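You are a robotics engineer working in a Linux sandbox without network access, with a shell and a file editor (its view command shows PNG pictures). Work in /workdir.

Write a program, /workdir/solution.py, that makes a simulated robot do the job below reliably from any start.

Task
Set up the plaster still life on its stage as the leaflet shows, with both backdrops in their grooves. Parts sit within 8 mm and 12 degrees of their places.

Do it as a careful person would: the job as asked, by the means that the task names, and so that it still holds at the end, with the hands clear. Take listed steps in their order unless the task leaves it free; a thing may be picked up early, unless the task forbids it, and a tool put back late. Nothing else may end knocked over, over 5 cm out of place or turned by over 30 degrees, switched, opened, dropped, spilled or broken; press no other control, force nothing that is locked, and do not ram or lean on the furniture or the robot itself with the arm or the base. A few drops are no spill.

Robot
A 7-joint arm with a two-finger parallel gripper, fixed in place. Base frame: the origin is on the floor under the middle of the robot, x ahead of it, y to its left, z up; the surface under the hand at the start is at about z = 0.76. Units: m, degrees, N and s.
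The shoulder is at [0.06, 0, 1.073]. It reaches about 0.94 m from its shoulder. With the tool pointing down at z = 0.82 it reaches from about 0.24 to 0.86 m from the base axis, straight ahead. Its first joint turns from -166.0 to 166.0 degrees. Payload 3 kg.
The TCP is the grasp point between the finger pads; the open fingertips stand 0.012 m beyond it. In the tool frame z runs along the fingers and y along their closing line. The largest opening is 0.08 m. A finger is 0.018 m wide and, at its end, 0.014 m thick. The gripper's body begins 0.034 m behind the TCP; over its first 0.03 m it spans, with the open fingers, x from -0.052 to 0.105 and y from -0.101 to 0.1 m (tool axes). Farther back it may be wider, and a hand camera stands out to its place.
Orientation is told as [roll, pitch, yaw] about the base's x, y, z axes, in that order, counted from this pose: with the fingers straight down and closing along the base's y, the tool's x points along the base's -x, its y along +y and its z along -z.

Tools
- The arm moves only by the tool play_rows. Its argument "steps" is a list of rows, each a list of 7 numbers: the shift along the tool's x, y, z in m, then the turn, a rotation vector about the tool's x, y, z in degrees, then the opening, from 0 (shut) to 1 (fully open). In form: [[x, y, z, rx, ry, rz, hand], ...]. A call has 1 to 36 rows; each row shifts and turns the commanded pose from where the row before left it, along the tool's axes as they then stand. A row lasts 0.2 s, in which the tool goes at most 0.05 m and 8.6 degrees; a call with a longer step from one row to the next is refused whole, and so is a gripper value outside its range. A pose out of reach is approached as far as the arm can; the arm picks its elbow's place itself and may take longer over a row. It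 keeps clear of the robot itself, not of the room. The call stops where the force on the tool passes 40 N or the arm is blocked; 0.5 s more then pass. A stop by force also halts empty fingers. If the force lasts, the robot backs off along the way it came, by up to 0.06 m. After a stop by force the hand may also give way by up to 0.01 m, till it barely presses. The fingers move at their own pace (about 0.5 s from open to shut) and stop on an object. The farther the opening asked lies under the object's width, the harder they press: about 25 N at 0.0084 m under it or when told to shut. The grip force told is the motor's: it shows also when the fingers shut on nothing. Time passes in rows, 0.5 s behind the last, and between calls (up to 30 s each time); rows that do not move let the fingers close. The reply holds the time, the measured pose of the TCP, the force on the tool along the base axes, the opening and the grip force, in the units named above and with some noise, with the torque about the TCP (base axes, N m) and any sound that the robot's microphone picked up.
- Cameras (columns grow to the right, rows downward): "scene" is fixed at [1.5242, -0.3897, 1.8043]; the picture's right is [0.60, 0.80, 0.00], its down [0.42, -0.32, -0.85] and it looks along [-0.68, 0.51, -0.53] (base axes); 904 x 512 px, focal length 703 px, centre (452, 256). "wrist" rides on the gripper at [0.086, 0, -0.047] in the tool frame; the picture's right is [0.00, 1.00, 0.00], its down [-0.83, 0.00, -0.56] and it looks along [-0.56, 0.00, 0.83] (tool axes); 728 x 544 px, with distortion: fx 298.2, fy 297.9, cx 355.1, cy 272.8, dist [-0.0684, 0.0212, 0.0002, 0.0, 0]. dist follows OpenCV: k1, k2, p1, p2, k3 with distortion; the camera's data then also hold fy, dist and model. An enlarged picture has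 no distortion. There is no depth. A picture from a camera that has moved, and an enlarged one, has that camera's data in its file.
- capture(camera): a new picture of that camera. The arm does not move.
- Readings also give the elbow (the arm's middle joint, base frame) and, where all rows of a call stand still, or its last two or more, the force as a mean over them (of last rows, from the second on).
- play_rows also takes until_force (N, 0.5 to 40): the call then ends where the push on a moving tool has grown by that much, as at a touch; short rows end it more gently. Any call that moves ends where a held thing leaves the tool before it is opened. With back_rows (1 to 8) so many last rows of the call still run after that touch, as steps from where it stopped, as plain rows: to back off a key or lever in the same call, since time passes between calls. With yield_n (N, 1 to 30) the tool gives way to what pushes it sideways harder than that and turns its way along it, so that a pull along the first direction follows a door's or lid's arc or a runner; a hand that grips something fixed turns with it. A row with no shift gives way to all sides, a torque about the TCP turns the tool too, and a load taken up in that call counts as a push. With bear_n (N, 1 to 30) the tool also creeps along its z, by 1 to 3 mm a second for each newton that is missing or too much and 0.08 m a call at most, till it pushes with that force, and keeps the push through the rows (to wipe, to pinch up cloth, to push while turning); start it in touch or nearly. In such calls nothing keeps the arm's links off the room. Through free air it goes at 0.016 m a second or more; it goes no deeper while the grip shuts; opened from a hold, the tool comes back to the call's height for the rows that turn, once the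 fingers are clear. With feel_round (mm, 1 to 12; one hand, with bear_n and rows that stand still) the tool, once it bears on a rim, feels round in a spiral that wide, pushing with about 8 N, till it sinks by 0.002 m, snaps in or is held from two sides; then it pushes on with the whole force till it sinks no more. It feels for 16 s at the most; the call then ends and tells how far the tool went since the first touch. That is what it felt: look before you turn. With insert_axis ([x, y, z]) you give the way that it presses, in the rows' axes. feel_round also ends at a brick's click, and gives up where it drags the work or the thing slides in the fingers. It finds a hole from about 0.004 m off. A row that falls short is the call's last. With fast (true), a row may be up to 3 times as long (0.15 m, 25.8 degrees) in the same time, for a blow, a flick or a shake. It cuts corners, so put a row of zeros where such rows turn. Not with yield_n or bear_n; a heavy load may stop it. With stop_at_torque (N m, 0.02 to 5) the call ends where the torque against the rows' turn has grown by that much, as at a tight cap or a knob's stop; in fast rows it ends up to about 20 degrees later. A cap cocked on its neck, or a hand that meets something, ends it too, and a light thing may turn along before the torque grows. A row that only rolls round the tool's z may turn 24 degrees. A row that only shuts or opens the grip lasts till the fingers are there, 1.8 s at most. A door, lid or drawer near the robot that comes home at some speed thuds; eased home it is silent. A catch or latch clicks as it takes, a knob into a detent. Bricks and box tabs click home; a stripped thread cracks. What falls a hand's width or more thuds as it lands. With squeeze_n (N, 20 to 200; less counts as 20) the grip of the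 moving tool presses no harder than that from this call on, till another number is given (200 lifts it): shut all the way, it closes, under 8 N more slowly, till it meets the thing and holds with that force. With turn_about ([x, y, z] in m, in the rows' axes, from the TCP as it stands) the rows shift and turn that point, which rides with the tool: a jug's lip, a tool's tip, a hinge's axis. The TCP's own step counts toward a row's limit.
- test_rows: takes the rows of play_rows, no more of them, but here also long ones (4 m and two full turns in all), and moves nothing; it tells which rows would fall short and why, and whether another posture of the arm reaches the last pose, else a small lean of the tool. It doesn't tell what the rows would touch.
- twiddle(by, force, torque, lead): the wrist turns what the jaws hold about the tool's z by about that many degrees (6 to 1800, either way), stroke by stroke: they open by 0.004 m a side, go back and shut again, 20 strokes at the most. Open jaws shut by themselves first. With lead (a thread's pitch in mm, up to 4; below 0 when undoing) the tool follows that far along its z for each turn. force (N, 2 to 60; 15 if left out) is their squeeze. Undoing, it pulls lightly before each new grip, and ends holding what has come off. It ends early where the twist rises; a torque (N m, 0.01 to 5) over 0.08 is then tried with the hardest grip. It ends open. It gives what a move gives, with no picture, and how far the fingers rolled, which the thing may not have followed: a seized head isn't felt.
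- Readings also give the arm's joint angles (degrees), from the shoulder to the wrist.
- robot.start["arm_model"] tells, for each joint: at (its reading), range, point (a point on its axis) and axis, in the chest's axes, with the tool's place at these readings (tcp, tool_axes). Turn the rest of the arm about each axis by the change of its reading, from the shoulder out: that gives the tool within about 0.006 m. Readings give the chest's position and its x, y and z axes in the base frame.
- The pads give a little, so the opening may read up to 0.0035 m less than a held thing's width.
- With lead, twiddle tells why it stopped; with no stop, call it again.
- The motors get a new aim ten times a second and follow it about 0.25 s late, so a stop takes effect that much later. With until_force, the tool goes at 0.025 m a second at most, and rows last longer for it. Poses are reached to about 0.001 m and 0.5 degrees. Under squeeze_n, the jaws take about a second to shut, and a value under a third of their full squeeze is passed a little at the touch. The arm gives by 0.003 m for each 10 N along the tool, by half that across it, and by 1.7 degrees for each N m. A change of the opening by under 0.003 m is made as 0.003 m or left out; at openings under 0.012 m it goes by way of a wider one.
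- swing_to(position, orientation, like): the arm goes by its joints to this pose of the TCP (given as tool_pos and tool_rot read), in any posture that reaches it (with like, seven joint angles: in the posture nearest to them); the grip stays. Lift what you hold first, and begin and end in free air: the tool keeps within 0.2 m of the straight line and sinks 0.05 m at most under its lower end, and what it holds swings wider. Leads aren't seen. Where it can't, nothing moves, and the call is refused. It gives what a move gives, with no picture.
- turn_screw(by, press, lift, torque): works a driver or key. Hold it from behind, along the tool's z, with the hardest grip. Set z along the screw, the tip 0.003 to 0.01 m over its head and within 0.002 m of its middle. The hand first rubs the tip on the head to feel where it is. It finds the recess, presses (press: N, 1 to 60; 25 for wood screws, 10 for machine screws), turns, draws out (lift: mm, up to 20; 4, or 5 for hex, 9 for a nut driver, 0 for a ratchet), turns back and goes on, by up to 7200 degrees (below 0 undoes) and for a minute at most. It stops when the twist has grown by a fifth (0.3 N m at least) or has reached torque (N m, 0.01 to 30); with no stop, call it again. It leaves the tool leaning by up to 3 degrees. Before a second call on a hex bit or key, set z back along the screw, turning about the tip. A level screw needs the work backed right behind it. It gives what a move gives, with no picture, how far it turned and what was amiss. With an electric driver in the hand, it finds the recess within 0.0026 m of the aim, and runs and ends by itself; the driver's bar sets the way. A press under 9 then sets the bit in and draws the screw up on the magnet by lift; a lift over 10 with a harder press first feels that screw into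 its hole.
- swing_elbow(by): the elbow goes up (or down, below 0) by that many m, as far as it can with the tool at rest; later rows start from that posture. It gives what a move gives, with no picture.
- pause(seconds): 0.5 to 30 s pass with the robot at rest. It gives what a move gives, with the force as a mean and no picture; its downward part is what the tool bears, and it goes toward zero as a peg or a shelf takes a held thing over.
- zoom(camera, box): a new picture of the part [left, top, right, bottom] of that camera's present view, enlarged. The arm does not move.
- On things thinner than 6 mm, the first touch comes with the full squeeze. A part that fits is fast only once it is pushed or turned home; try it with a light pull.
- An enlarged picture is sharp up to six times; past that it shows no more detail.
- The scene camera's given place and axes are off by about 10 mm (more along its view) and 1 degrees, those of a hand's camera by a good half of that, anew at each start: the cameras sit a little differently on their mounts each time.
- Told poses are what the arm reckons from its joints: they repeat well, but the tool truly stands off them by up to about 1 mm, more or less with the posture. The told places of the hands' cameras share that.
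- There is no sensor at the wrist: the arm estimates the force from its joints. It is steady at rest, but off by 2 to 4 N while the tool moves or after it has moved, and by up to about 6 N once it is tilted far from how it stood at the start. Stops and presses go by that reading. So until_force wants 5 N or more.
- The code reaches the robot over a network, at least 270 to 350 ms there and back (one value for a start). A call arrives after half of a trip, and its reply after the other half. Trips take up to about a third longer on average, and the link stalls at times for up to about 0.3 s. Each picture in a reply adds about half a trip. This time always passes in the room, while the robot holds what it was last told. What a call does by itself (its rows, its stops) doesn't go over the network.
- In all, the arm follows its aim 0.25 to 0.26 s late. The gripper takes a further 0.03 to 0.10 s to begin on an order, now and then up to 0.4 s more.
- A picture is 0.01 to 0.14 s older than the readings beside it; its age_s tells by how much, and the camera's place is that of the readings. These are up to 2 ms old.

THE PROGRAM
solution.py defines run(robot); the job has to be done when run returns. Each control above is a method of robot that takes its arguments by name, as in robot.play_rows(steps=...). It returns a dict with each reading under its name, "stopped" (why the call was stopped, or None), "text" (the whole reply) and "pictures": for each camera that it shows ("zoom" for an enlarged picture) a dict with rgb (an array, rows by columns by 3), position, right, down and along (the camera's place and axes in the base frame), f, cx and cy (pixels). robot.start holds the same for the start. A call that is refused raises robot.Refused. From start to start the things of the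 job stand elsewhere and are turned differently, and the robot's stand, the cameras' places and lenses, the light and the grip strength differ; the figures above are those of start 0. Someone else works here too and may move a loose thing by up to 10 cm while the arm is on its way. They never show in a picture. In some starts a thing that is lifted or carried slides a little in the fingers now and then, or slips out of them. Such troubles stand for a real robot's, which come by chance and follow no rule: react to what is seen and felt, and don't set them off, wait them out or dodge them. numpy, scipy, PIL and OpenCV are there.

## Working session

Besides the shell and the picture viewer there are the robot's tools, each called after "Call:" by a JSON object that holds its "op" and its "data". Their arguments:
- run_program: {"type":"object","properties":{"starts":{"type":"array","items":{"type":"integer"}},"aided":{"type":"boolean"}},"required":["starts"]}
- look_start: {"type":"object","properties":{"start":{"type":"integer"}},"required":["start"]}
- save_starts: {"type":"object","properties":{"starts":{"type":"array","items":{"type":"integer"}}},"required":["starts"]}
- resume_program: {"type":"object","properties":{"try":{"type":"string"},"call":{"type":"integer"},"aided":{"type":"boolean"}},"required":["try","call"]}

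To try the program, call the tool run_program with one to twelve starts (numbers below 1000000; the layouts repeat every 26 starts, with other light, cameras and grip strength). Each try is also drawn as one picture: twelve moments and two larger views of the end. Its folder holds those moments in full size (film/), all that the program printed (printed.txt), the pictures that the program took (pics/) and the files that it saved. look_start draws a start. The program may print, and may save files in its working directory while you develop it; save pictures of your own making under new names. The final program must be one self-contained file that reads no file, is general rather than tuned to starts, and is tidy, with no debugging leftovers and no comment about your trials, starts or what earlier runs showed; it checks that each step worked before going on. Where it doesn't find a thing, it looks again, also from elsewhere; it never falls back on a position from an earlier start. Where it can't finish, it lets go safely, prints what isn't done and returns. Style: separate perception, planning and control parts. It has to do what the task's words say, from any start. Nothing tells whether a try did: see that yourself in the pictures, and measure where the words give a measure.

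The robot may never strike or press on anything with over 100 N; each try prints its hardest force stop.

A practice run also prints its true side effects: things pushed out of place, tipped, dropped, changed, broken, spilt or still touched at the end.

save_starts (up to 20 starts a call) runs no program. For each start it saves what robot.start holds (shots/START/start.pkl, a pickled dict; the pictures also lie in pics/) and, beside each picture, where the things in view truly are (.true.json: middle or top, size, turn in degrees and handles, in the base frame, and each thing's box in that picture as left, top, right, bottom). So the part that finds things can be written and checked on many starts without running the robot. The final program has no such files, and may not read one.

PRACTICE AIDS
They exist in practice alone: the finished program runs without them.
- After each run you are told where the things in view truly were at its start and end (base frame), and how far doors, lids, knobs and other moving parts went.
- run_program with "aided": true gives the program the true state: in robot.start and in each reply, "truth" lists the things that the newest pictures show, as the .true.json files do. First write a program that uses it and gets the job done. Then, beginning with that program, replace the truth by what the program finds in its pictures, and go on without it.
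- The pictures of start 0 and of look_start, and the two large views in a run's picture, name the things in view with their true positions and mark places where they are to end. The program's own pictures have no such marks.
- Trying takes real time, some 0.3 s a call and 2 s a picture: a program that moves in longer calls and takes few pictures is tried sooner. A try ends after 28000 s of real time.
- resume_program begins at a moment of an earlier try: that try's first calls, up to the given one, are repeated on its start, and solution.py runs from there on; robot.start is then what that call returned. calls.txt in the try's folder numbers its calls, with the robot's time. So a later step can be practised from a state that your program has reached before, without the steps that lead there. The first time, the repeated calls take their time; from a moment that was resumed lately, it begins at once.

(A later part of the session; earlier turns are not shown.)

```bash
cd /workdir && ls . src dev runs && wc -l src/* dev/*.py && cat dev/head.py dev/mk.sh && cat src/10_geometry.py src/15_things.py
```

```text
.:
dev
pics
runs
shots
solution.py
src
start0

dev:
basic.py
collect.py
data.py
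draw.py
hand.png
handview.py
head.py
k.py
leaf.png
mk.sh
s.png
scenes0.png
scenes18.png
scenes9.png
sheet.py
stage_mean.npy
stage_rect.png
t_cal.py
t_model.py
t_over.py
t_parts.py

runs:
002_start1
004_start10
005_start17
006_start7
007_start0
007_start1
007_start11
007_start2
007_start21
007_start22
007_start23
007_start25
007_start3
007_start4
007_start6
007_start8

src:
10_geometry.py
15_things.py
20_vision.py
30_finding.py
40_kinematics.py
  101 src/10_geometry.py
  121 src/15_things.py
  296 src/20_vision.py
  200 src/30_finding.py
   69 src/40_kinematics.py
   34 dev/basic.py
   68 dev/collect.py
   16 dev/data.py
    8 dev/draw.py
   24 dev/handview.py
    7 dev/head.py
  794 dev/k.py
   13 dev/sheet.py
    9 dev/t_cal.py
   29 dev/t_model.py
   19 dev/t_over.py
   30 dev/t_parts.py
 1838 total
import numpy as np, cv2, time, pickle, json
from collections import namedtuple
from scipy import ndimage
from scipy.sparse import csr_matrix
from scipy.spatial import ConvexHull
from scipy.spatial.transform import Rotation
STRETCHED_ELBOW=32.0
cd /workdir; cat dev/head.py src/1*.py src/2*.py src/3*.py src/4*.py > dev/k.py


# ======================================================================================
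# Geometry
# ======================================================================================

UP = np.array([0.0, 0.0, 1.0])
EX, EY, EZ = np.eye(3)


def unit(v):
    v = np.asarray(v, float)
    return v / np.maximum(np.linalg.norm(v, axis=-1, keepdims=True), 1e-12)


def turn(axis, degrees):
    """Rotation matrix (or a stack of them) about an axis."""
    angle = np.radians(np.asarray(degrees, float))[..., None]
    return Rotation.from_rotvec(unit(axis) * angle).as_matrix()


def pose(rotation=None, position=(0.0, 0.0, 0.0)):
    """4 x 4 pose (or a stack of them)."""
    rotation = np.eye(3) if rotation is None else np.asarray(rotation, float)
    position = np.asarray(position, float)
    T = np.zeros(np.broadcast_shapes(rotation.shape[:-2], position.shape[:-1]) + (4, 4))
    T[..., :3, :3], T[..., :3, 3], T[..., 3, 3] = rotation, position, 1.0
    return T


def flat_pose(x, y, z, yaw=0.0):
    return pose(turn(UP, yaw), (x, y, z))


def inverse(T):
    Rt = np.swapaxes(T[..., :3, :3], -1, -2)
    return pose(Rt, -(Rt @ T[..., :3, 3:])[..., 0])


def apply(T, points):
    """Points (n, 3), or one point, carried by a pose or by each of a stack of poses."""
    points = np.asarray(points, float)
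    if points.ndim == 1:
        return T[..., :3, :3] @ points + T[..., :3, 3]
    return points @ np.swapaxes(T[..., :3, :3], -1, -2) + T[..., None, :3, 3]


def shifted(T, shift):
    """The pose moved by a vector given in base axes."""
    return pose(T[..., :3, :3], T[..., :3, 3] + shift)


def nudge(six):
    """Small pose from a shift and a rotation vector."""
    return pose(Rotation.from_rotvec(six[3:]).as_matrix(), six[:3])


def yaw_of(T):
    return np.degrees(np.arctan2(T[..., 1, 0], T[..., 0, 0]))


def wrapped(degrees, period=360.0):
    return (degrees + period / 2) % period - period / 2


def angle_between(a, b):
    return np.degrees(np.arccos(np.clip(np.sum(unit(a) * unit(b), -1), -1, 1)))


def pose_gap(A, B):
    """Distance (m) and angle (degrees) between two poses."""
    cos = (np.sum(A[..., :3, :3] * B[..., :3, :3], (-1, -2)) - 1) / 2
    return (np.linalg.norm(A[..., :3, 3] - B[..., :3, 3], axis=-1),
            np.degrees(np.arccos(np.clip(cos, -1, 1))))


def between(A, B, step, step_degrees):
    """Poses on the straight way from A (left out) to B, no farther apart than the steps."""
    distance, angle = pose_gap(A, B)
    n = max(1, int(np.ceil(max(distance / step, angle / step_degrees))))
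    share = np.arange(1, n + 1)[:, None] / n
    spin = Rotation.from_matrix(A[:3, :3].T @ B[:3, :3]).as_rotvec()
    return pose(A[:3, :3] @ Rotation.from_rotvec(share * spin).as_matrix(),
                A[:3, 3] + share * (B[:3, 3] - A[:3, 3]))


def axes_from_z(z, x_hint):
    """Rotation with this z axis and its x axis as near to the hint as can be."""
    z = unit(z)
    y = unit(np.cross(z, x_hint))
    return np.stack([np.cross(y, z), y, np.broadcast_to(z, y.shape)], -1)


def ring(radius, z, n):
    a = np.arange(n) * 2 * np.pi / n
    return np.stack([radius * np.cos(a), radius * np.sin(a), np.full(n, z)], -1)


def grid(*ranges):
    """All combinations of the given values, one to a row."""
    return np.stack(np.meshgrid(*ranges, indexing="ij"), -1).reshape(-1, len(ranges)).astype(float)


# ======================================================================================
# The shapes of the hand and of the things (m)
# ======================================================================================

CORNERS = grid([-1, 1], [-1, 1], [-1, 1])


class Blocks:
    """A set of boxes, each given by its pose and its half sizes."""

    def __init__(self, poses=(), halves=()):
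        self.poses, self.halves = np.reshape(poses, (-1, 4, 4)), np.reshape(halves, (-1, 3))

    def __add__(self, other):
        return Blocks(np.concatenate([self.poses, other.poses]), np.concatenate([self.halves, other.halves]))

    def __getitem__(self, which):
        return Blocks(self.poses[which], self.halves[which])

    def moved(self, T):
        return Blocks(T @ self.poses, self.halves)

    def corners(self):
        return apply(self.poses, CORNERS * self.halves[:, None]).reshape(-1, 3)

    def distance(self, points):
        """From each point to the nearest box; negative inside one."""
        nearest = np.full(points.shape[:-1], 1.0)
        for T, half in zip(self.poses, self.halves):
            out = np.abs((points - T[:3, 3]) @ T[:3, :3]) - half
            nearest = np.minimum(nearest, np.linalg.norm(np.maximum(out, 0), axis=-1) + np.minimum(out.max(-1), 0))
        return nearest

    def crossed(self, eye, points):
        """Whether the line of sight to each point passes through a box."""
        hit = np.zeros(points.shape[:-1], bool)
        for T, half in zip(self.poses, self.halves):
            start, way = (eye - T[:3, 3]) @ T[:3, :3], (points - eye) @ T[:3, :3] + 1e-12
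            a, b = (-half - start) / way, (half - start) / way
            enter, leave = np.minimum(a, b).max(-1), np.maximum(a, b).min(-1)
            hit |= (enter < leave) & (enter < 0.995) & (leave > 0)
        return hit


def span(x, y, z):
    """The box between these limits, given in mm."""
    limits = np.sort(np.array([x, y, z], float), 1) / 1000
    return Blocks(pose(None, limits.mean(1)), np.diff(limits)[:, 0] / 2)


def slanted(axis, degrees, middle, half):
    """A turned box, given in mm."""
    return Blocks(pose(turn(axis, degrees), np.array(middle) / 1000), np.array(half) / 1000)


FULL_OPENING = 0.08
CAMERA_PLACE = np.array([0.086, 0.0, -0.047])
FINGER_BLOCKS = 6
BLOCKS_IN_VIEW = 7


def hand_blocks(opening):
    """The hand in the tool frame: fingers first, then its body, its camera and the wrist."""
    blocks = Blocks()
    for side in (1, -1):
        pad = opening * 500
        blocks += span((-9, 9), (side * pad, side * (pad + 14.5)), (-7, 12))
        blocks += slanted(EX, side * 31, (0, side * (pad + 15), -15), (10, 5.5, 13))
        blocks += span((-10.5, 10.5), (side * (pad + 10), side * (pad + 26.5)), (-34, -24))
    return (blocks + span((-19, 19), (-101, 101), (-62, -34)) + span((-23, 23), (-101, 106), (-112, -62))
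            + span((-53, -19), (-17, 17), (-80, -43)) + slanted(EY, -34, (92, 0, -62), (14, 14, 18))
            + slanted(EY, -21, (55, 0, -83), (36, 6, 6)) + span((-42, 42), (-90, 46), (-160, -104)))


def rectangle(half_x, half_y, z=0.0):
    return np.array([[half_x, half_y, z], [-half_x, half_y, z], [-half_x, -half_y, z], [half_x, -half_y, z]])


TABLE = 0.76

# The frames of the stage and of the cast board lie in the middle of their tops.
STAGE = span((-120, 120), (-85, 85), (-18, 0))
BOARD = span((-160, 160), (-95, 95), (-16, 0))
STAGE_TOP = TABLE + 0.018
BOARD_TOP = TABLE + 0.016
GROOVE_DEPTH = 0.012
GROOVE_HALF_WIDTH = 0.0023
GROOVE_END_PLAY = 0.0007
LINE_HALF_WIDTH = 0.0007
MARKS = {"cube": flat_pose(-0.0481, 0.0229, 0, 30), "tube": flat_pose(0.0621, 0.0289, 0),
         "prism": flat_pose(0.012, -0.0442, 0)}

# The leaflet's frame lies in the middle of its foot; the sheet leans back along y.
LEAFLET_LEAN = 28.0
LEAFLET_SHEET = slanted(EX, -LEAFLET_LEAN, turn(EX, -LEAFLET_LEAN) @ [0, 1, 148.5], (210, 1, 148.5))
LEAFLET = LEAFLET_SHEET + span((-210, 210), (0, 193), (0, 4))

# A backdrop's frame lies in its middle, with x along its width and z along its height.
Backdrop = namedtuple("Backdrop", "half material on_stage on_board")
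BACKDROPS = {
    "wide backdrop": Backdrop(np.array([0.1, 0.002, 0.07]), "grey",
                              flat_pose(0.0081, 0.0749, 0.058), flat_pose(-0.045, 0.076, 0.058)),
    "narrow backdrop": Backdrop(np.array([0.065, 0.002, 0.07]), "navy",
                                flat_pose(-0.108, 0.0009, 0.058, 90), flat_pose(0.078, 0.038, 0.058)),
}

# A plaster part's frame lies half way up its axis, z.
BALL_RADIUS = 0.022
BORE_RADIUS = 0.013
VERTICES = {
    "cube": CORNERS * 0.024,
    "tube": np.vstack([ring(0.021, 0.034, 32), ring(0.021, -0.034, 32)]),
    "cone": np.vstack([ring(0.022, -0.04, 32), [[0, 0, 0.04]]]),
    "ball": np.vstack([ring(BALL_RADIUS * np.cos(a), BALL_RADIUS * np.sin(a), 16)
                       for a in np.radians(np.arange(-90, 91, 22.5))]),
    "prism": np.vstack([ring(0.024, 0.026, 6), ring(0.024, -0.026, 6)]),
}
PARTS = tuple(VERTICES)
HALF_HEIGHT = {name: v[:, 2].max() for name, v in VERTICES.items()}
```

```bash
cd /workdir && cat src/20_vision.py
```

```text
# ======================================================================================
# Perception: pictures, and fitting the edges of a known shape to them
# ======================================================================================

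def ramp(x, zero, one):
    return np.clip((x - zero) / (one - zero), 0, 1)


def told_pose(picture):
    axes = np.stack([picture["right"], picture["down"], picture["along"]], 1)
    return pose(Rotation.from_matrix(axes).as_matrix(), picture["position"])


class Camera:
    """What is learnt about the hand camera.

    Its told poses are the tool's pose times the mount, plus a shift in base axes; truly it sits off
    the mount by the error. Neutral is the warmth of white, level the brightness of the stage."""

    def __init__(self, picture, tool):
        told = told_pose(picture)
        self.mount = pose(tool[:3, :3].T @ told[:3, :3], CAMERA_PLACE)
        self.shift = told[:3, 3] - apply(tool, CAMERA_PLACE)
        self.error = np.eye(4)
        self.neutral, self.level = 0.1, 70.0
        self.f, self.centre = picture["f"], np.array([picture["cx"], picture["cy"]])
        self.size = np.array(picture["rgb"].shape[1::-1])

    def learn_mount(self, views):
        """Tells the mount from the shift, given views with the tool turned in different ways."""
        A = np.vstack([np.hstack([v.tool[:3, :3], np.eye(3)]) for v in views] + [0.3 * np.eye(3, 6)])
        b = np.concatenate([v.told[:3, 3] - v.tool[:3, 3] for v in views] + [0.3 * CAMERA_PLACE])
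        place, self.shift = np.split(np.linalg.lstsq(A, b, rcond=None)[0], 2)
        spin = Rotation.from_matrix([v.tool[:3, :3].T @ v.told[:3, :3] for v in views]).mean()
        self.mount = pose(spin.as_matrix(), place)


class View:
    """One picture of the hand camera, freed of distortion, with the hand masked out."""

    def __init__(self, picture, camera, tool, opening):
        self.camera, self.tool = camera, tool
        self.f, self.centre = picture["f"], np.array([picture["cx"], picture["cy"]])
        self.told = told_pose(picture)
        rgb = picture["rgb"]
        if np.any(picture.get("dist", 0)):
            ideal = np.array([[self.f, 0, self.centre[0]], [0, self.f, self.centre[1]], [0, 0, 1]])
            real = ideal.copy()
            real[1, 1] = picture.get("fy", self.f)
            rgb = cv2.undistort(rgb, real, np.asarray(picture["dist"], float), None, ideal)
        self.rgb = rgb
        self.clear = self._outside_hand(opening)
        self._layers = {}

    @property
    def pose(self):
        return shifted(self.told, -self.camera.shift) @ self.camera.error

    @property
    def tool_then(self):
        """The tool's pose at the moment of the picture."""
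        return shifted(self.told, -self.camera.shift) @ inverse(self.camera.mount)

    @property
    def eye(self):
        return self.pose[:3, 3]

    def project(self, points):
        T = self.pose
        local = (points - T[:3, 3]) @ T[:3, :3]
        return self.centre + self.f * local[..., :2] / np.maximum(local[..., 2:], 1e-3)

    def _outside_hand(self, opening):
        mask = np.ones(self.rgb.shape[:2], np.uint8)
        blocks = hand_blocks(opening)
        for k in range(BLOCKS_IN_VIEW):
            corners = apply(self.tool @ blocks.poses[k], CORNERS * (blocks.halves[k] + 0.002))
            pixels = np.clip(self.project(corners), -20000, 20000).astype(np.int32)
            cv2.fillConvexPoly(mask, cv2.convexHull(pixels), 0)
        return mask

    def colour_terms(self):
        """Smoothed picture, its warmth (log of red over blue) and its brightness."""
        smooth = cv2.GaussianBlur(self.rgb.astype(np.float32), (0, 0), 0.7)
        return smooth, np.log((smooth[..., 0] + 6) / (smooth[..., 2] + 6)), smooth.mean(2)

    def layer(self, material):
        """Red, green, blue and how much each pixel looks like the material."""
        key = (material, self.camera.neutral)
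        if key not in self._layers:
            smooth, warmth, light = self.colour_terms()
            likeness = MATERIALS[material](warmth - self.camera.neutral, light / self.camera.level)
            if len(self._layers) > 1:
                self._layers.pop(next(iter(self._layers)))
            self._layers[key] = np.dstack([smooth, likeness]).astype(np.float32)
        return self._layers[key]

    def sample(self, image, points):
        """The image's values where the points appear; zero outside of it."""
        pixels = self.project(points).reshape(-1, 2).astype(np.float32)
        padded = np.zeros((len(pixels) // 1024 + 1, 1024, 2), np.float32)
        padded.reshape(-1, 2)[:len(pixels)] = pixels
        values = cv2.remap(image, padded, None, cv2.INTER_LINEAR)
        return values.reshape((-1,) + image.shape[2:])[:len(pixels)].reshape(points.shape[:-1] + image.shape[2:])

    def sees(self, points, screens=None):
        """Which points lie in the picture, behind neither the hand nor any of the screens."""
        seen = self.sample(self.clear, points) > 0
        if screens is not None:
            seen &= ~screens.crossed(self.eye, points)
        return seen

    def likeness(self, material, points):
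        return self.sample(self.layer(material), points)[..., 3]


def printed(warm, light):
    """Colourless and full of fine detail."""
    plain = ramp(np.abs(warm), 0.35, 0.2)
    detail = np.abs(light - cv2.GaussianBlur(light, (0, 0), 2.5)) * cv2.erode(plain, np.ones((5, 5)))
    return plain * ramp(cv2.GaussianBlur(detail, (0, 0), 6), 0.03, 0.08)


MATERIALS = {
    "print": printed,
    "cloth": lambda warm, light: ramp(warm, 0.6, 0.9),
    "wood": lambda warm, light: ramp(warm, 0.14, 0.26) * ramp(warm, 0.8, 0.6),
    "plaster": lambda warm, light: ramp(warm, 0.32, 0.18) * ramp(warm, -0.45, -0.3) * ramp(light, 1.0, 1.35),
    "slate": lambda warm, light: ramp(warm, 0.15, 0.0) * ramp(warm, -0.5, -0.35) * ramp(light, 1.7, 1.3),
    "navy": lambda warm, light: ramp(warm, -0.2, -0.33),
    "grey": lambda warm, light: ramp(warm, 0.28, 0.16) * ramp(warm, -0.32, -0.2) * ramp(light, 2.0, 1.5),
    "paper": lambda warm, light: ramp(warm, 0.3, 0.18) * ramp(warm, -0.3, -0.15) * ramp(light, 0.9, 1.3),
}

SMOOTH, SHARP, PAINTED = range(3)


class Outline:
    """Points along a shape's edges, each with its direction and the normals of its two faces.

    For a painted edge the second normal points from its light side to its dark side."""

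    def __init__(self, material, spacing):
        self.material, self.spacing = material, spacing
        self.rows = np.zeros((0, 14))

    def add_edge(self, a, b, normal, other, kind):
        a, b = np.asarray(a, float), np.asarray(b, float)
        length = np.linalg.norm(b - a)
        n = max(1, int(round(length / self.spacing)))
        points = a + (np.arange(n)[:, None] + 0.5) / n * (b - a)
        rest = np.concatenate([unit(b - a), normal, other, [length / n, kind]])
        self.rows = np.vstack([self.rows, np.hstack([points, np.tile(rest, (n, 1))])])

    def add_solid(self, vertices):
        hull = ConvexHull(vertices)
        normals = hull.equations[:, :3]
        for i, neighbours in enumerate(hull.neighbors):
            for k, j in enumerate(neighbours):
                bend = angle_between(normals[i], normals[j])
                if i < j and bend > 0.5:
                    a, b = vertices[np.delete(hull.simplices[i], k)]
                    self.add_edge(a, b, normals[i], normals[j], SHARP if bend > 25 else SMOOTH)
        return self

    def add_patch(self, corners, normal, dark):
        """A flat polygon that is darker, or lighter, than what lies round it."""
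        for a, b in zip(corners, np.roll(corners, -1, 0)):
            out = unit(np.cross(b - a, normal))
            out *= np.sign(out @ (a - corners.mean(0)))
            self.add_edge(a, b, normal, -out if dark else out, PAINTED)
        return self

    def visible(self, T, eye):
        """The edge points that show from the eye, for a stack of poses.

        Gives each one's pose number, place, normal across the line of sight, length and kind;
        points on the silhouette count as SMOOTH."""
        rows, kind = self.rows, self.rows[:, 13]
        sight = apply(inverse(T), eye)[:, None] - rows[:, :3]
        front = np.sum(sight * rows[:, 6:9], -1) > 0
        other = np.sum(sight * rows[:, 9:12], -1) > 0
        rim = (front != other) & (kind != PAINTED)
        k, i = np.nonzero(rim | (front & ((kind == PAINTED) | (other & (kind == SHARP)))))
        across = np.cross(rows[i, 3:6], unit(sight[k, i]))
        length = rows[i, 12] * np.linalg.norm(across, axis=1)
        out = rows[i, 9:12] + rows[i, 6:9] * (kind[i, None] != PAINTED)
        across = unit(across) * np.where(np.sum(across * out, 1, keepdims=True) < 0, -1, 1)
        R = T[k, :3, :3]
        return (k, np.einsum("nij,nj->ni", R, rows[i, :3]) + T[k, :3, 3], np.einsum("nij,nj->ni", R, across),
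                length, np.where(rim[k, i], SMOOTH, kind[i]))


class BallOutline:
    """The silhouette of a ball."""

    material = "plaster"

    def __init__(self, radius):
        self.radius, self.circle = radius, ring(1.0, 0.0, 40)

    def visible(self, T, eye):
        sight = eye - T[:, :3, 3]
        sin = self.radius / np.linalg.norm(sight, axis=1)[:, None, None]
        frame = pose(axes_from_z(sight, [0.6, 0.8, 0.0]))
        normals = (apply(frame, self.circle) * np.sqrt(1 - np.minimum(sin, 1) ** 2) + sin * unit(sight)[:, None])
        k = np.repeat(np.arange(len(T)), len(self.circle))
        normals = normals.reshape(-1, 3)
        length = np.full(len(k), 2 * np.pi * self.radius / len(self.circle))
        return k, T[k, :3, 3] + self.radius * normals, normals, length, np.full(len(k), SMOOTH)


Matches = namedtuple("Matches", "pose_number point normal length offset strength")


def match_edges(view, outline, T, reach, screens=None):
    """For each visible edge point, how far across it the picture shows that edge, and how clearly."""
    found = outline.visible(T, view.eye)
    seen = view.sees(found[1], screens)
    k, points, normals, length, kind = (a[seen] for a in found)
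    if len(k) == 0:
        return Matches(k, points, normals, length, length, length)
    pixel = np.median((points - view.eye) @ view.pose[:3, 2]) / view.f
    step = max(reach / 8, 0.8 * pixel)
    n = max(2, int(np.ceil(reach / step)))
    offsets = np.arange(-n - 3, n + 4) * step
    profile = view.sample(view.layer(outline.material), points[:, None] + offsets[:, None] * normals[:, None])
    colour, likeness = profile[..., :3], profile[..., 3]
    drop = colour[:, 1:-3] - colour[:, 3:-1]
    change = np.sqrt(np.einsum("nkc,nkc->nk", drop, drop) / 3)
    painted = kind == PAINTED
    change[painted] = np.maximum(drop[painted].mean(2), 0)
    left, middle, right = change[:, :-2], change[:, 1:-1], change[:, 2:]
    contrast = middle / (colour[:, 3:-3, 1] + 25)
    inside, outside = likeness[:, :-6], likeness[:, 6:]
    fits = np.where((kind == SMOOTH)[:, None], inside * (1 - 0.4 * outside), 0.8 * np.minimum(inside, outside))
    fits[painted] = 1
    strength = fits * contrast ** 2 / (contrast ** 2 + 0.005) * ((middle >= left) & (middle > right))
    liking = strength * np.sqrt(np.minimum(contrast, 0.4)) * np.exp(-(offsets[3:-3] / (n * step)) ** 2)
    best = (np.arange(len(k)), liking.argmax(1))
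    bend = np.minimum(left[best] - 2 * middle[best] + right[best], -1e-6)
    offset = offsets[3:-3][best[1]] + step * np.clip(0.5 * (left[best] - right[best]) / bend, -0.5, 0.5)
    return Matches(k, points, normals, length, offset, strength[best])


FREE = np.eye(6)
ON_LEVEL = FREE[[0, 1, 5]]


def fit_poses(outline, T, views, reaches, freedom=FREE, screens=None):
    """Moves each of a stack of poses till the shape's edges lie on those in the views.

    The rows of freedom are the shifts and turns (base axes, about the shape's middle) allowed."""
    T = np.array(T).reshape(-1, 4, 4)
    damping = freedom @ np.diag([1e-3] * 3 + [2e-6] * 3) @ freedom.T
    for reach in reaches:
        m = Matches(*map(np.concatenate, zip(*(match_edges(v, outline, T, reach, screens) for v in views))))
        k = m.pose_number
        J = np.hstack([m.normal, np.cross(m.point - T[k, :3, 3], m.normal)]) @ freedom.T
        summing = csr_matrix((m.length * m.strength, (k, np.arange(len(k)))), (len(T), len(k)))
        move = np.zeros((len(T), len(freedom)))
        for scale in (0.6 * reach, 0.3 * reach, 0.2 * reach):
            miss = m.offset - np.sum(J * move[k], 1)
            Jw = J / (1 + (miss[:, None] / scale) ** 2)
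            normal = summing @ (Jw[:, :, None] * J[:, None]).reshape(len(k), len(freedom) ** 2)
            right = summing @ (Jw * m.offset[:, None])
            move = np.linalg.solve(normal.reshape(-1, *damping.shape) + damping, right[..., None])[..., 0]
        move = move @ freedom
        T = pose(Rotation.from_rotvec(move[:, 3:]).as_matrix() @ T[:, :3, :3], T[:, :3, 3] + move[:, :3])
    return T


def edge_support(outline, T, views, tolerance=0.001, screens=None):
    """For each pose, the share (0 to 1) of the shape's visible edges that the views bear out."""
    T = np.reshape(T, (-1, 4, 4))
    borne, total = np.zeros(len(T)), np.full(len(T), 0.02)
    for view in views:
        slack = max(tolerance, np.linalg.norm(T[0, :3, 3] - view.eye) / view.f)
        m = match_edges(view, outline, T, 2 * slack, screens)
        borne += np.bincount(m.pose_number, m.length * m.strength * np.exp(-0.5 * (m.offset / slack) ** 2), len(T))
        total += np.bincount(m.pose_number, m.length, len(T))
    return borne / total


def best_fit(outline, T, views, reaches, freedom=FREE, screens=None):
    """Fits many first guesses, dropping the worse ones on the way; gives the best and its support."""
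    T = np.reshape(T, (-1, 4, 4))
    for i in range(0, len(reaches), 2):
        T = fit_poses(outline, T, views, reaches[i:i + 2], freedom, screens)
        tolerance = max(0.001, reaches[i:i + 2][-1] / 4)
        support = edge_support(outline, T, views, tolerance, screens)
        order = np.argsort(-support)
        T = T[order[:max(2, len(T) // 3)]]
    return T[0], support[order[0]]
```

```bash
cd /workdir && cat src/30_finding.py src/40_kinematics.py
```

```text
# ======================================================================================
# Perception: finding the things
# ======================================================================================

COARSE = (0.02, 0.015, 0.01, 0.007, 0.004, 0.003, 0.002, 0.002)
FINE = (0.005, 0.003, 0.002, 0.0015)


def make_outlines():
    stage = Outline("slate", 0.005).add_solid(STAGE.corners())
    for backdrop in BACKDROPS.values():
        slot = rectangle(backdrop.half[0] + GROOVE_END_PLAY, GROOVE_HALF_WIDTH, -backdrop.on_stage[2, 3])
        stage.add_patch(apply(backdrop.on_stage, slot), UP, dark=True)
    for out in (LINE_HALF_WIDTH, -LINE_HALF_WIDTH):
        for name, corners in (("cube", rectangle(0.0259 + out, 0.0259 + out)), ("tube", ring(0.023 + out, 0, 36)),
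                              ("prism", ring(0.0261 + out / np.cos(np.pi / 6), 0, 6))):
            stage.add_patch(apply(MARKS[name], corners), UP, dark=out < 0)
    outlines = {"stage": stage, "board": Outline("wood", 0.01).add_solid(BOARD.corners()),
                "leaflet": Outline("paper", 0.01).add_solid(LEAFLET_SHEET.corners()),
                "ball": BallOutline(BALL_RADIUS)}
    for name, backdrop in BACKDROPS.items():
        outlines[name] = Outline(backdrop.material, 0.006).add_solid(CORNERS * backdrop.half)
    for name in ("cube", "tube", "cone", "prism"):
        outlines[name] = Outline("plaster", 0.006 if name in ("cube", "prism") else 0.009).add_solid(VERTICES[name])
    for z in (1, -1):
        outlines["tube"].add_patch(ring(BORE_RADIUS, z * HALF_HEIGHT["tube"], 20), z * UP, dark=True)
    return outlines


OUTLINES = make_outlines()


def gauge_colours(camera, view):
    """First guess of the colour cast and the gain, from the light things in a wide picture."""
    _, warmth, light = view.colour_terms()
    bright = (light > np.percentile(light, 60)) & (warmth < 0.7) & (view.clear > 0)
    camera.neutral = float(np.median(warmth[bright])) - 0.06
    camera.level = 0.5 * float(np.percentile(light, 90))


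def gauge_colours_on_stage(camera, stage, views):
    """The colour cast and the gain, from the stage's own colour."""
    points = apply(stage, grid(np.linspace(-0.09, 0.1, 12), np.linspace(-0.07, 0.06, 9), [0]))
    warmth, light = zip(*([np.median(v.sample(term, points)[v.sees(points)]) for term in v.colour_terms()[1:]]
                          for v in views if v.sees(points).any()))
    camera.neutral, camera.level = float(np.median(warmth)) + 0.15, float(np.median(light))


def search_level(views, probes, height, count):
    """The likeliest poses of a thing that stands level, anywhere within the arm's reach.

    A probe is a material and the points of the thing's frame where it should show."""
    cell, size, border = 0.01, 220, 45
    xy = (grid(np.arange(size), np.arange(size)) - size / 2) * cell
    maps = {}
    for material, points in probes:
        for z in np.unique(points[:, 2].round(3)):
            plane = np.column_stack([xy, np.full(len(xy), height + z)])
            seen = np.array([v.sees(plane) for v in views])
            likeness = np.array([v.likeness(material, plane) for v in views])
            mean = (likeness * seen).sum(0) / np.maximum(seen.sum(0), 1)
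            maps[material, z] = np.pad(mean.reshape(size, size).astype(np.float32), border)
    yaws = np.arange(0, 360, 6.0)
    scores = np.ones((len(yaws), size, size), np.float32)
    for score, yaw in zip(scores, yaws):
        for material, points in probes:
            cells = np.round(points @ turn(UP, yaw).T / cell).astype(int) + border
            score *= 0.1 + sum(maps[material, z][i:i + size, j:j + size]
                               for (i, j, _), z in zip(cells, points[:, 2].round(3))) / len(points)
    peaks = np.flatnonzero(scores == ndimage.maximum_filter(scores, 7, mode="wrap"))
    turns, cells = np.divmod(peaks[np.argsort(-scores.ravel()[peaks])[:count]], size * size)
    return pose(turn(UP, yaws[turns]), np.column_stack([xy[cells], np.full(len(cells), height)]))


def slab_probes(material, half_x, half_y):
    inside = grid(np.linspace(-1, 1, 7) * (half_x - 0.012), np.linspace(-1, 1, 5) * (half_y - 0.012), [0])
    around = grid(np.linspace(-1, 1, 9), np.linspace(-1, 1, 7), [0])
    around = around[np.abs(around).max(1) == 1] * [half_x + 0.015, half_y + 0.015, 0]
    return [(material, inside), ("cloth", around)]


def find_stage(views, screens=None):
    guesses = search_level(views, slab_probes("slate", *STAGE.halves[0, :2]), STAGE_TOP, 8)
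    guesses = np.concatenate([guesses, guesses @ pose(turn(UP, 180))])
    return best_fit(OUTLINES["stage"], guesses, views, COARSE, ON_LEVEL, screens)


def find_board(views):
    guesses = search_level(views, slab_probes("wood", *BOARD.halves[0, :2]), BOARD_TOP, 6)
    return best_fit(OUTLINES["board"], guesses, views, COARSE, ON_LEVEL)


def find_leaflet(views):
    lean = turn(EX, -LEAFLET_LEAN)
    sheet = grid(np.linspace(-0.19, 0.19, 9), [0], [0.03, 0.09, 0.15, 0.21, 0.27]) @ lean.T
    around = np.vstack([grid(np.linspace(-0.2, 0.2, 9), [0], [-0.02, 0.325]),
                        grid([-0.235, 0.235], [0], [0.03, 0.09, 0.15, 0.21, 0.27])]) @ lean.T
    guesses = search_level(views, [("print", sheet), ("cloth", around)], TABLE, 12)
    return best_fit(OUTLINES["leaflet"], guesses, views, (0.04, 0.03) + COARSE, ON_LEVEL)


def find_backdrop_on_board(name, board, views):
    """The board's pose the right way round, the backdrop's pose in its groove there, and its support."""
    boards = board @ pose(turn(UP, [0, 180]))
    guesses = fit_poses(OUTLINES[name], boards @ BACKDROPS[name].on_board, views, COARSE[2:])
    support = edge_support(OUTLINES[name], guesses, views)
    best = np.argmax(support)
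    return boards[best], guesses[best], support[best]


def calibrate(camera, stage, views):
    """Finds the error of the camera's mount, with the stage's pose, from several views of the stage."""
    camera.learn_mount(views)
    for reach in (0.015, 0.01) + COARSE[3:] + (0.001, 0.001):
        rows, offsets, weights = [], [], []
        for view in views:
            m = match_edges(view, OUTLINES["stage"], stage[None], reach)
            R = view.pose[:3, :3]
            of_stage = np.hstack([m.normal, np.cross(m.point - stage[:3, 3], m.normal)]) @ ON_LEVEL.T
            rows.append(np.hstack([of_stage, -m.normal @ R, -np.cross(m.point - view.eye, m.normal) @ R]))
            offsets.append(m.offset)
            weights.append(m.length * m.strength)
        J, offset, weight = map(np.concatenate, (rows, offsets, weights))
        move = np.zeros(9)
        for scale in (0.6 * reach, 0.3 * reach, 0.2 * reach):
            Jw = J * (weight / (1 + ((offset - J @ move) / scale) ** 2))[:, None]
            move = np.linalg.solve(Jw.T @ J + np.diag([1e-3, 1e-3, 1e-5] + [3e-3] * 3 + [1e-4] * 3), Jw.T @ offset)
        stage = pose(turn(UP, np.degrees(move[2])) @ stage[:3, :3], stage[:3, 3] + [move[0], move[1], 0])
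        camera.error = camera.error @ nudge(move[3:])
    return stage


def plaster_spots(views, centre, radius, screens, solids, count):
    """Places near the centre where every view shows a patch of plaster with something else round it."""
    cell = 0.006
    steps = np.arange(-radius, radius, cell)
    heights = TABLE + np.array([0.02, 0.034, 0.048, 0.07, 0.09])
    points = grid(centre[0] + steps, centre[1] + steps, heights)
    cores, contrasts = [], []
    for view in views:
        white = view.layer("plaster")[..., 3]
        scale = view.f / max((np.append(centre[:2], BOARD_TOP) - view.eye) @ view.pose[:3, 2], 0.1)
        core = view.sample(cv2.GaussianBlur(white, (0, 0), 0.007 * scale), points)
        wide = view.sample(cv2.blur(white, (int(0.1 * scale),) * 2), points)
        seen = view.sees(points, screens)
        cores.append(np.where(seen, core, np.nan))
        contrasts.append(np.where(seen, core - wide, np.nan))
    seen = np.isfinite(cores).sum(0)
    core = np.nansum(cores, 0) / np.maximum(seen, 1)
    score = core ** 3 * np.nansum(contrasts, 0) / (seen + 1) * (solids.distance(points) > 0.012)
    score = score.reshape(len(steps), len(steps), len(heights))
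    peaks = np.flatnonzero((score == ndimage.maximum_filter(score, (9, 9, 7))) & (score > 0.03))
    return points[peaks[np.argsort(-score.ravel()[peaks])[:count]]]


def leaning(tilt, count):
    """Rotations that lean the z axis by this much, toward evenly spread sides."""
    return turn(UP, np.arange(count) * 360 / count) @ turn(EY, tilt)


def spun(rotations, degrees):
    return np.concatenate([rotations @ turn(UP, d) for d in degrees])


ATTITUDES = {
    "cube": np.concatenate([spun(leaning(0, 1), (0, 22, 45, 67)), spun(leaning(24, 8), (0, 30, 60))]),
    "tube": np.concatenate([leaning(0, 1), leaning(25, 6), leaning(55, 10), leaning(90, 16)[:8]]),
    "cone": np.concatenate([leaning(0, 1), leaning(25, 8), leaning(65, 8), leaning(105, 14)]),
    "ball": leaning(0, 1),
    "prism": spun(np.concatenate([leaning(0, 1), leaning(25, 6), leaning(90, 16)[:8]]), (0, 30)),
}


def plaster_support(name, T, views, screens):
    """How well the views bear out a part at this pose: its edges, and plaster all over its body."""
    body = apply(T, VERTICES[name].mean(0) * 0.2 + 0.7 * VERTICES[name])
    filled = [v.likeness("plaster", body)[v.sees(body, screens)] for v in views]
    filled = np.concatenate(filled + [[0.5]]).mean()
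    sunk = ramp(TABLE - apply(T, VERTICES[name])[:, 2].min(), 0.003, 0.015)
    return edge_support(OUTLINES[name], T, views, 0.001, screens)[0] * ramp(filled, 0.2, 0.85) * (1 - sunk)


def fit_part_at(name, spot, views, screens):
    """The best pose of this part, lying any way, at a spot of plaster; and its support."""
    R = ATTITUDES[name]
    middle = -0.02 * UP if name == "cone" else np.zeros(3)
    T, _ = best_fit(OUTLINES[name], pose(R, spot - R @ middle), views, COARSE, FREE, screens)
    return T, plaster_support(name, T, views, screens)


def find_parts(names, spots, views, screens):
    """Gives each named part the spot that it fits best, no two in one place: {name: (pose, support)}."""
    fits = [(name, *fit_part_at(name, spot, views, screens)) for spot in spots for name in names]
    found = {}
    for name, T, support in sorted(fits, key=lambda fit: -fit[2]):
        if name not in found and all(np.linalg.norm(T[:3, 3] - U[:3, 3]) > 0.035 for U, _ in found.values()):
            found[name] = (T, support)
    return found, fits


# ======================================================================================
# Planning: the arm's kinematics
# ======================================================================================

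class Kinematics:
    """Forward and inverse kinematics of the arm, for many poses at once."""

    def __init__(self, start):
        model = start["arm_model"]
        chest = pose(np.array(start["chest axes"]).T, start["chest position"])
        self.at = np.array(model["at"])
        self.low, self.high = np.array(model["range"]).T
        self.points = apply(chest, model["point"])
        self.axes = unit(np.array(model["axis"]) @ chest[:3, :3].T)
        tool_axes = Rotation.from_matrix(np.array(model["tool_axes"]).T).as_matrix()
        self.tool = chest @ pose(tool_axes, model["tcp"])
        self.shoulder = self.points[1]
        self.cross = np.array([np.cross(np.eye(3), a) for a in self.axes])

    def forward(self, q):
        """Tool poses, joint points and joint axes for joint angles (n, 7)."""
        angle = np.radians(np.atleast_2d(q) - self.at)
        R, p = np.tile(np.eye(3), (len(angle), 1, 1)), np.zeros((len(angle), 3))
        points, axes = [], []
        for i, K in enumerate(self.cross):
            points.append(R @ self.points[i] + p)
            axes.append(R @ self.axes[i])
            sin, cos = np.sin(angle[:, i, None, None]), np.cos(angle[:, i, None, None])
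            R = R @ (np.eye(3) + sin * K + (1 - cos) * (K @ K))
            p = points[-1] - R @ self.points[i]
        return pose(R, p) @ self.tool, np.stack(points, 1), np.stack(axes, 1)

    def _first_guess(self, T):
        out = T[:, :3, 3] - 0.2 * T[:, :3, 2] - self.shoulder
        q = np.tile([0.0, 20.0, 0.0, 100.0, 0.0, 60.0, 0.0], (len(T), 1))
        q[:, 0] = np.degrees(np.arctan2(out[:, 1], out[:, 0]))
        rest = np.swapaxes(self.forward(q)[0][:, :3, :3], 1, 2) @ T[:, :3, :3]
        q[:, 6] = np.degrees(np.arctan2(rest[:, 1, 0] - rest[:, 0, 1], rest[:, 0, 0] + rest[:, 1, 1]))
        return q

    def solve(self, T, guess=None):
        """Elbow-up joint angles for the poses, and the degrees to spare at the tightest joint.

        The spare is negative where a pose is out of reach."""
        T = T.reshape(-1, 4, 4)
        q = self._first_guess(T) if guess is None else np.array(np.broadcast_to(guess, (len(T), 7)))
        low, high = self.low.copy(), self.high
        low[3] = STRETCHED_ELBOW
        for step in range(24):
            now, points, axes = self.forward(q)
            spin = Rotation.from_matrix(T[:, :3, :3] @ np.swapaxes(now[:, :3, :3], 1, 2)).as_rotvec()
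            error = np.hstack([T[:, :3, 3] - now[:, :3, 3], 0.3 * spin])[..., None]
            Jt = np.concatenate([np.cross(axes, now[:, None, :3, 3] - points), 0.3 * axes], 2)
            J = np.swapaxes(Jt, 1, 2)
            wish = np.zeros((len(T), 7, 1))
            if step < 16:
                wish[:, 2, 0] = -0.5 * np.radians(q[:, 2])
            dq = wish + Jt @ np.linalg.solve(J @ Jt + 2e-4 * np.eye(6), error - J @ wish)
            dq = np.degrees(dq[..., 0])
            q += dq * np.minimum(1, 25 / np.maximum(np.abs(dq).max(1, keepdims=True), 1e-9))
            q[:, :6] = np.clip(q[:, :6], low[:6], high[:6])
        middle = (low[6] + high[6]) / 2
        if guess is None:
            q[:, 6] = middle + wrapped(q[:, 6] - middle)
        spare = np.minimum(q - low, high - q).min(1)
        miss = np.linalg.norm(error[..., 0], axis=1)
        return q, np.where(miss < 0.001, spare, -1000 * miss)
```

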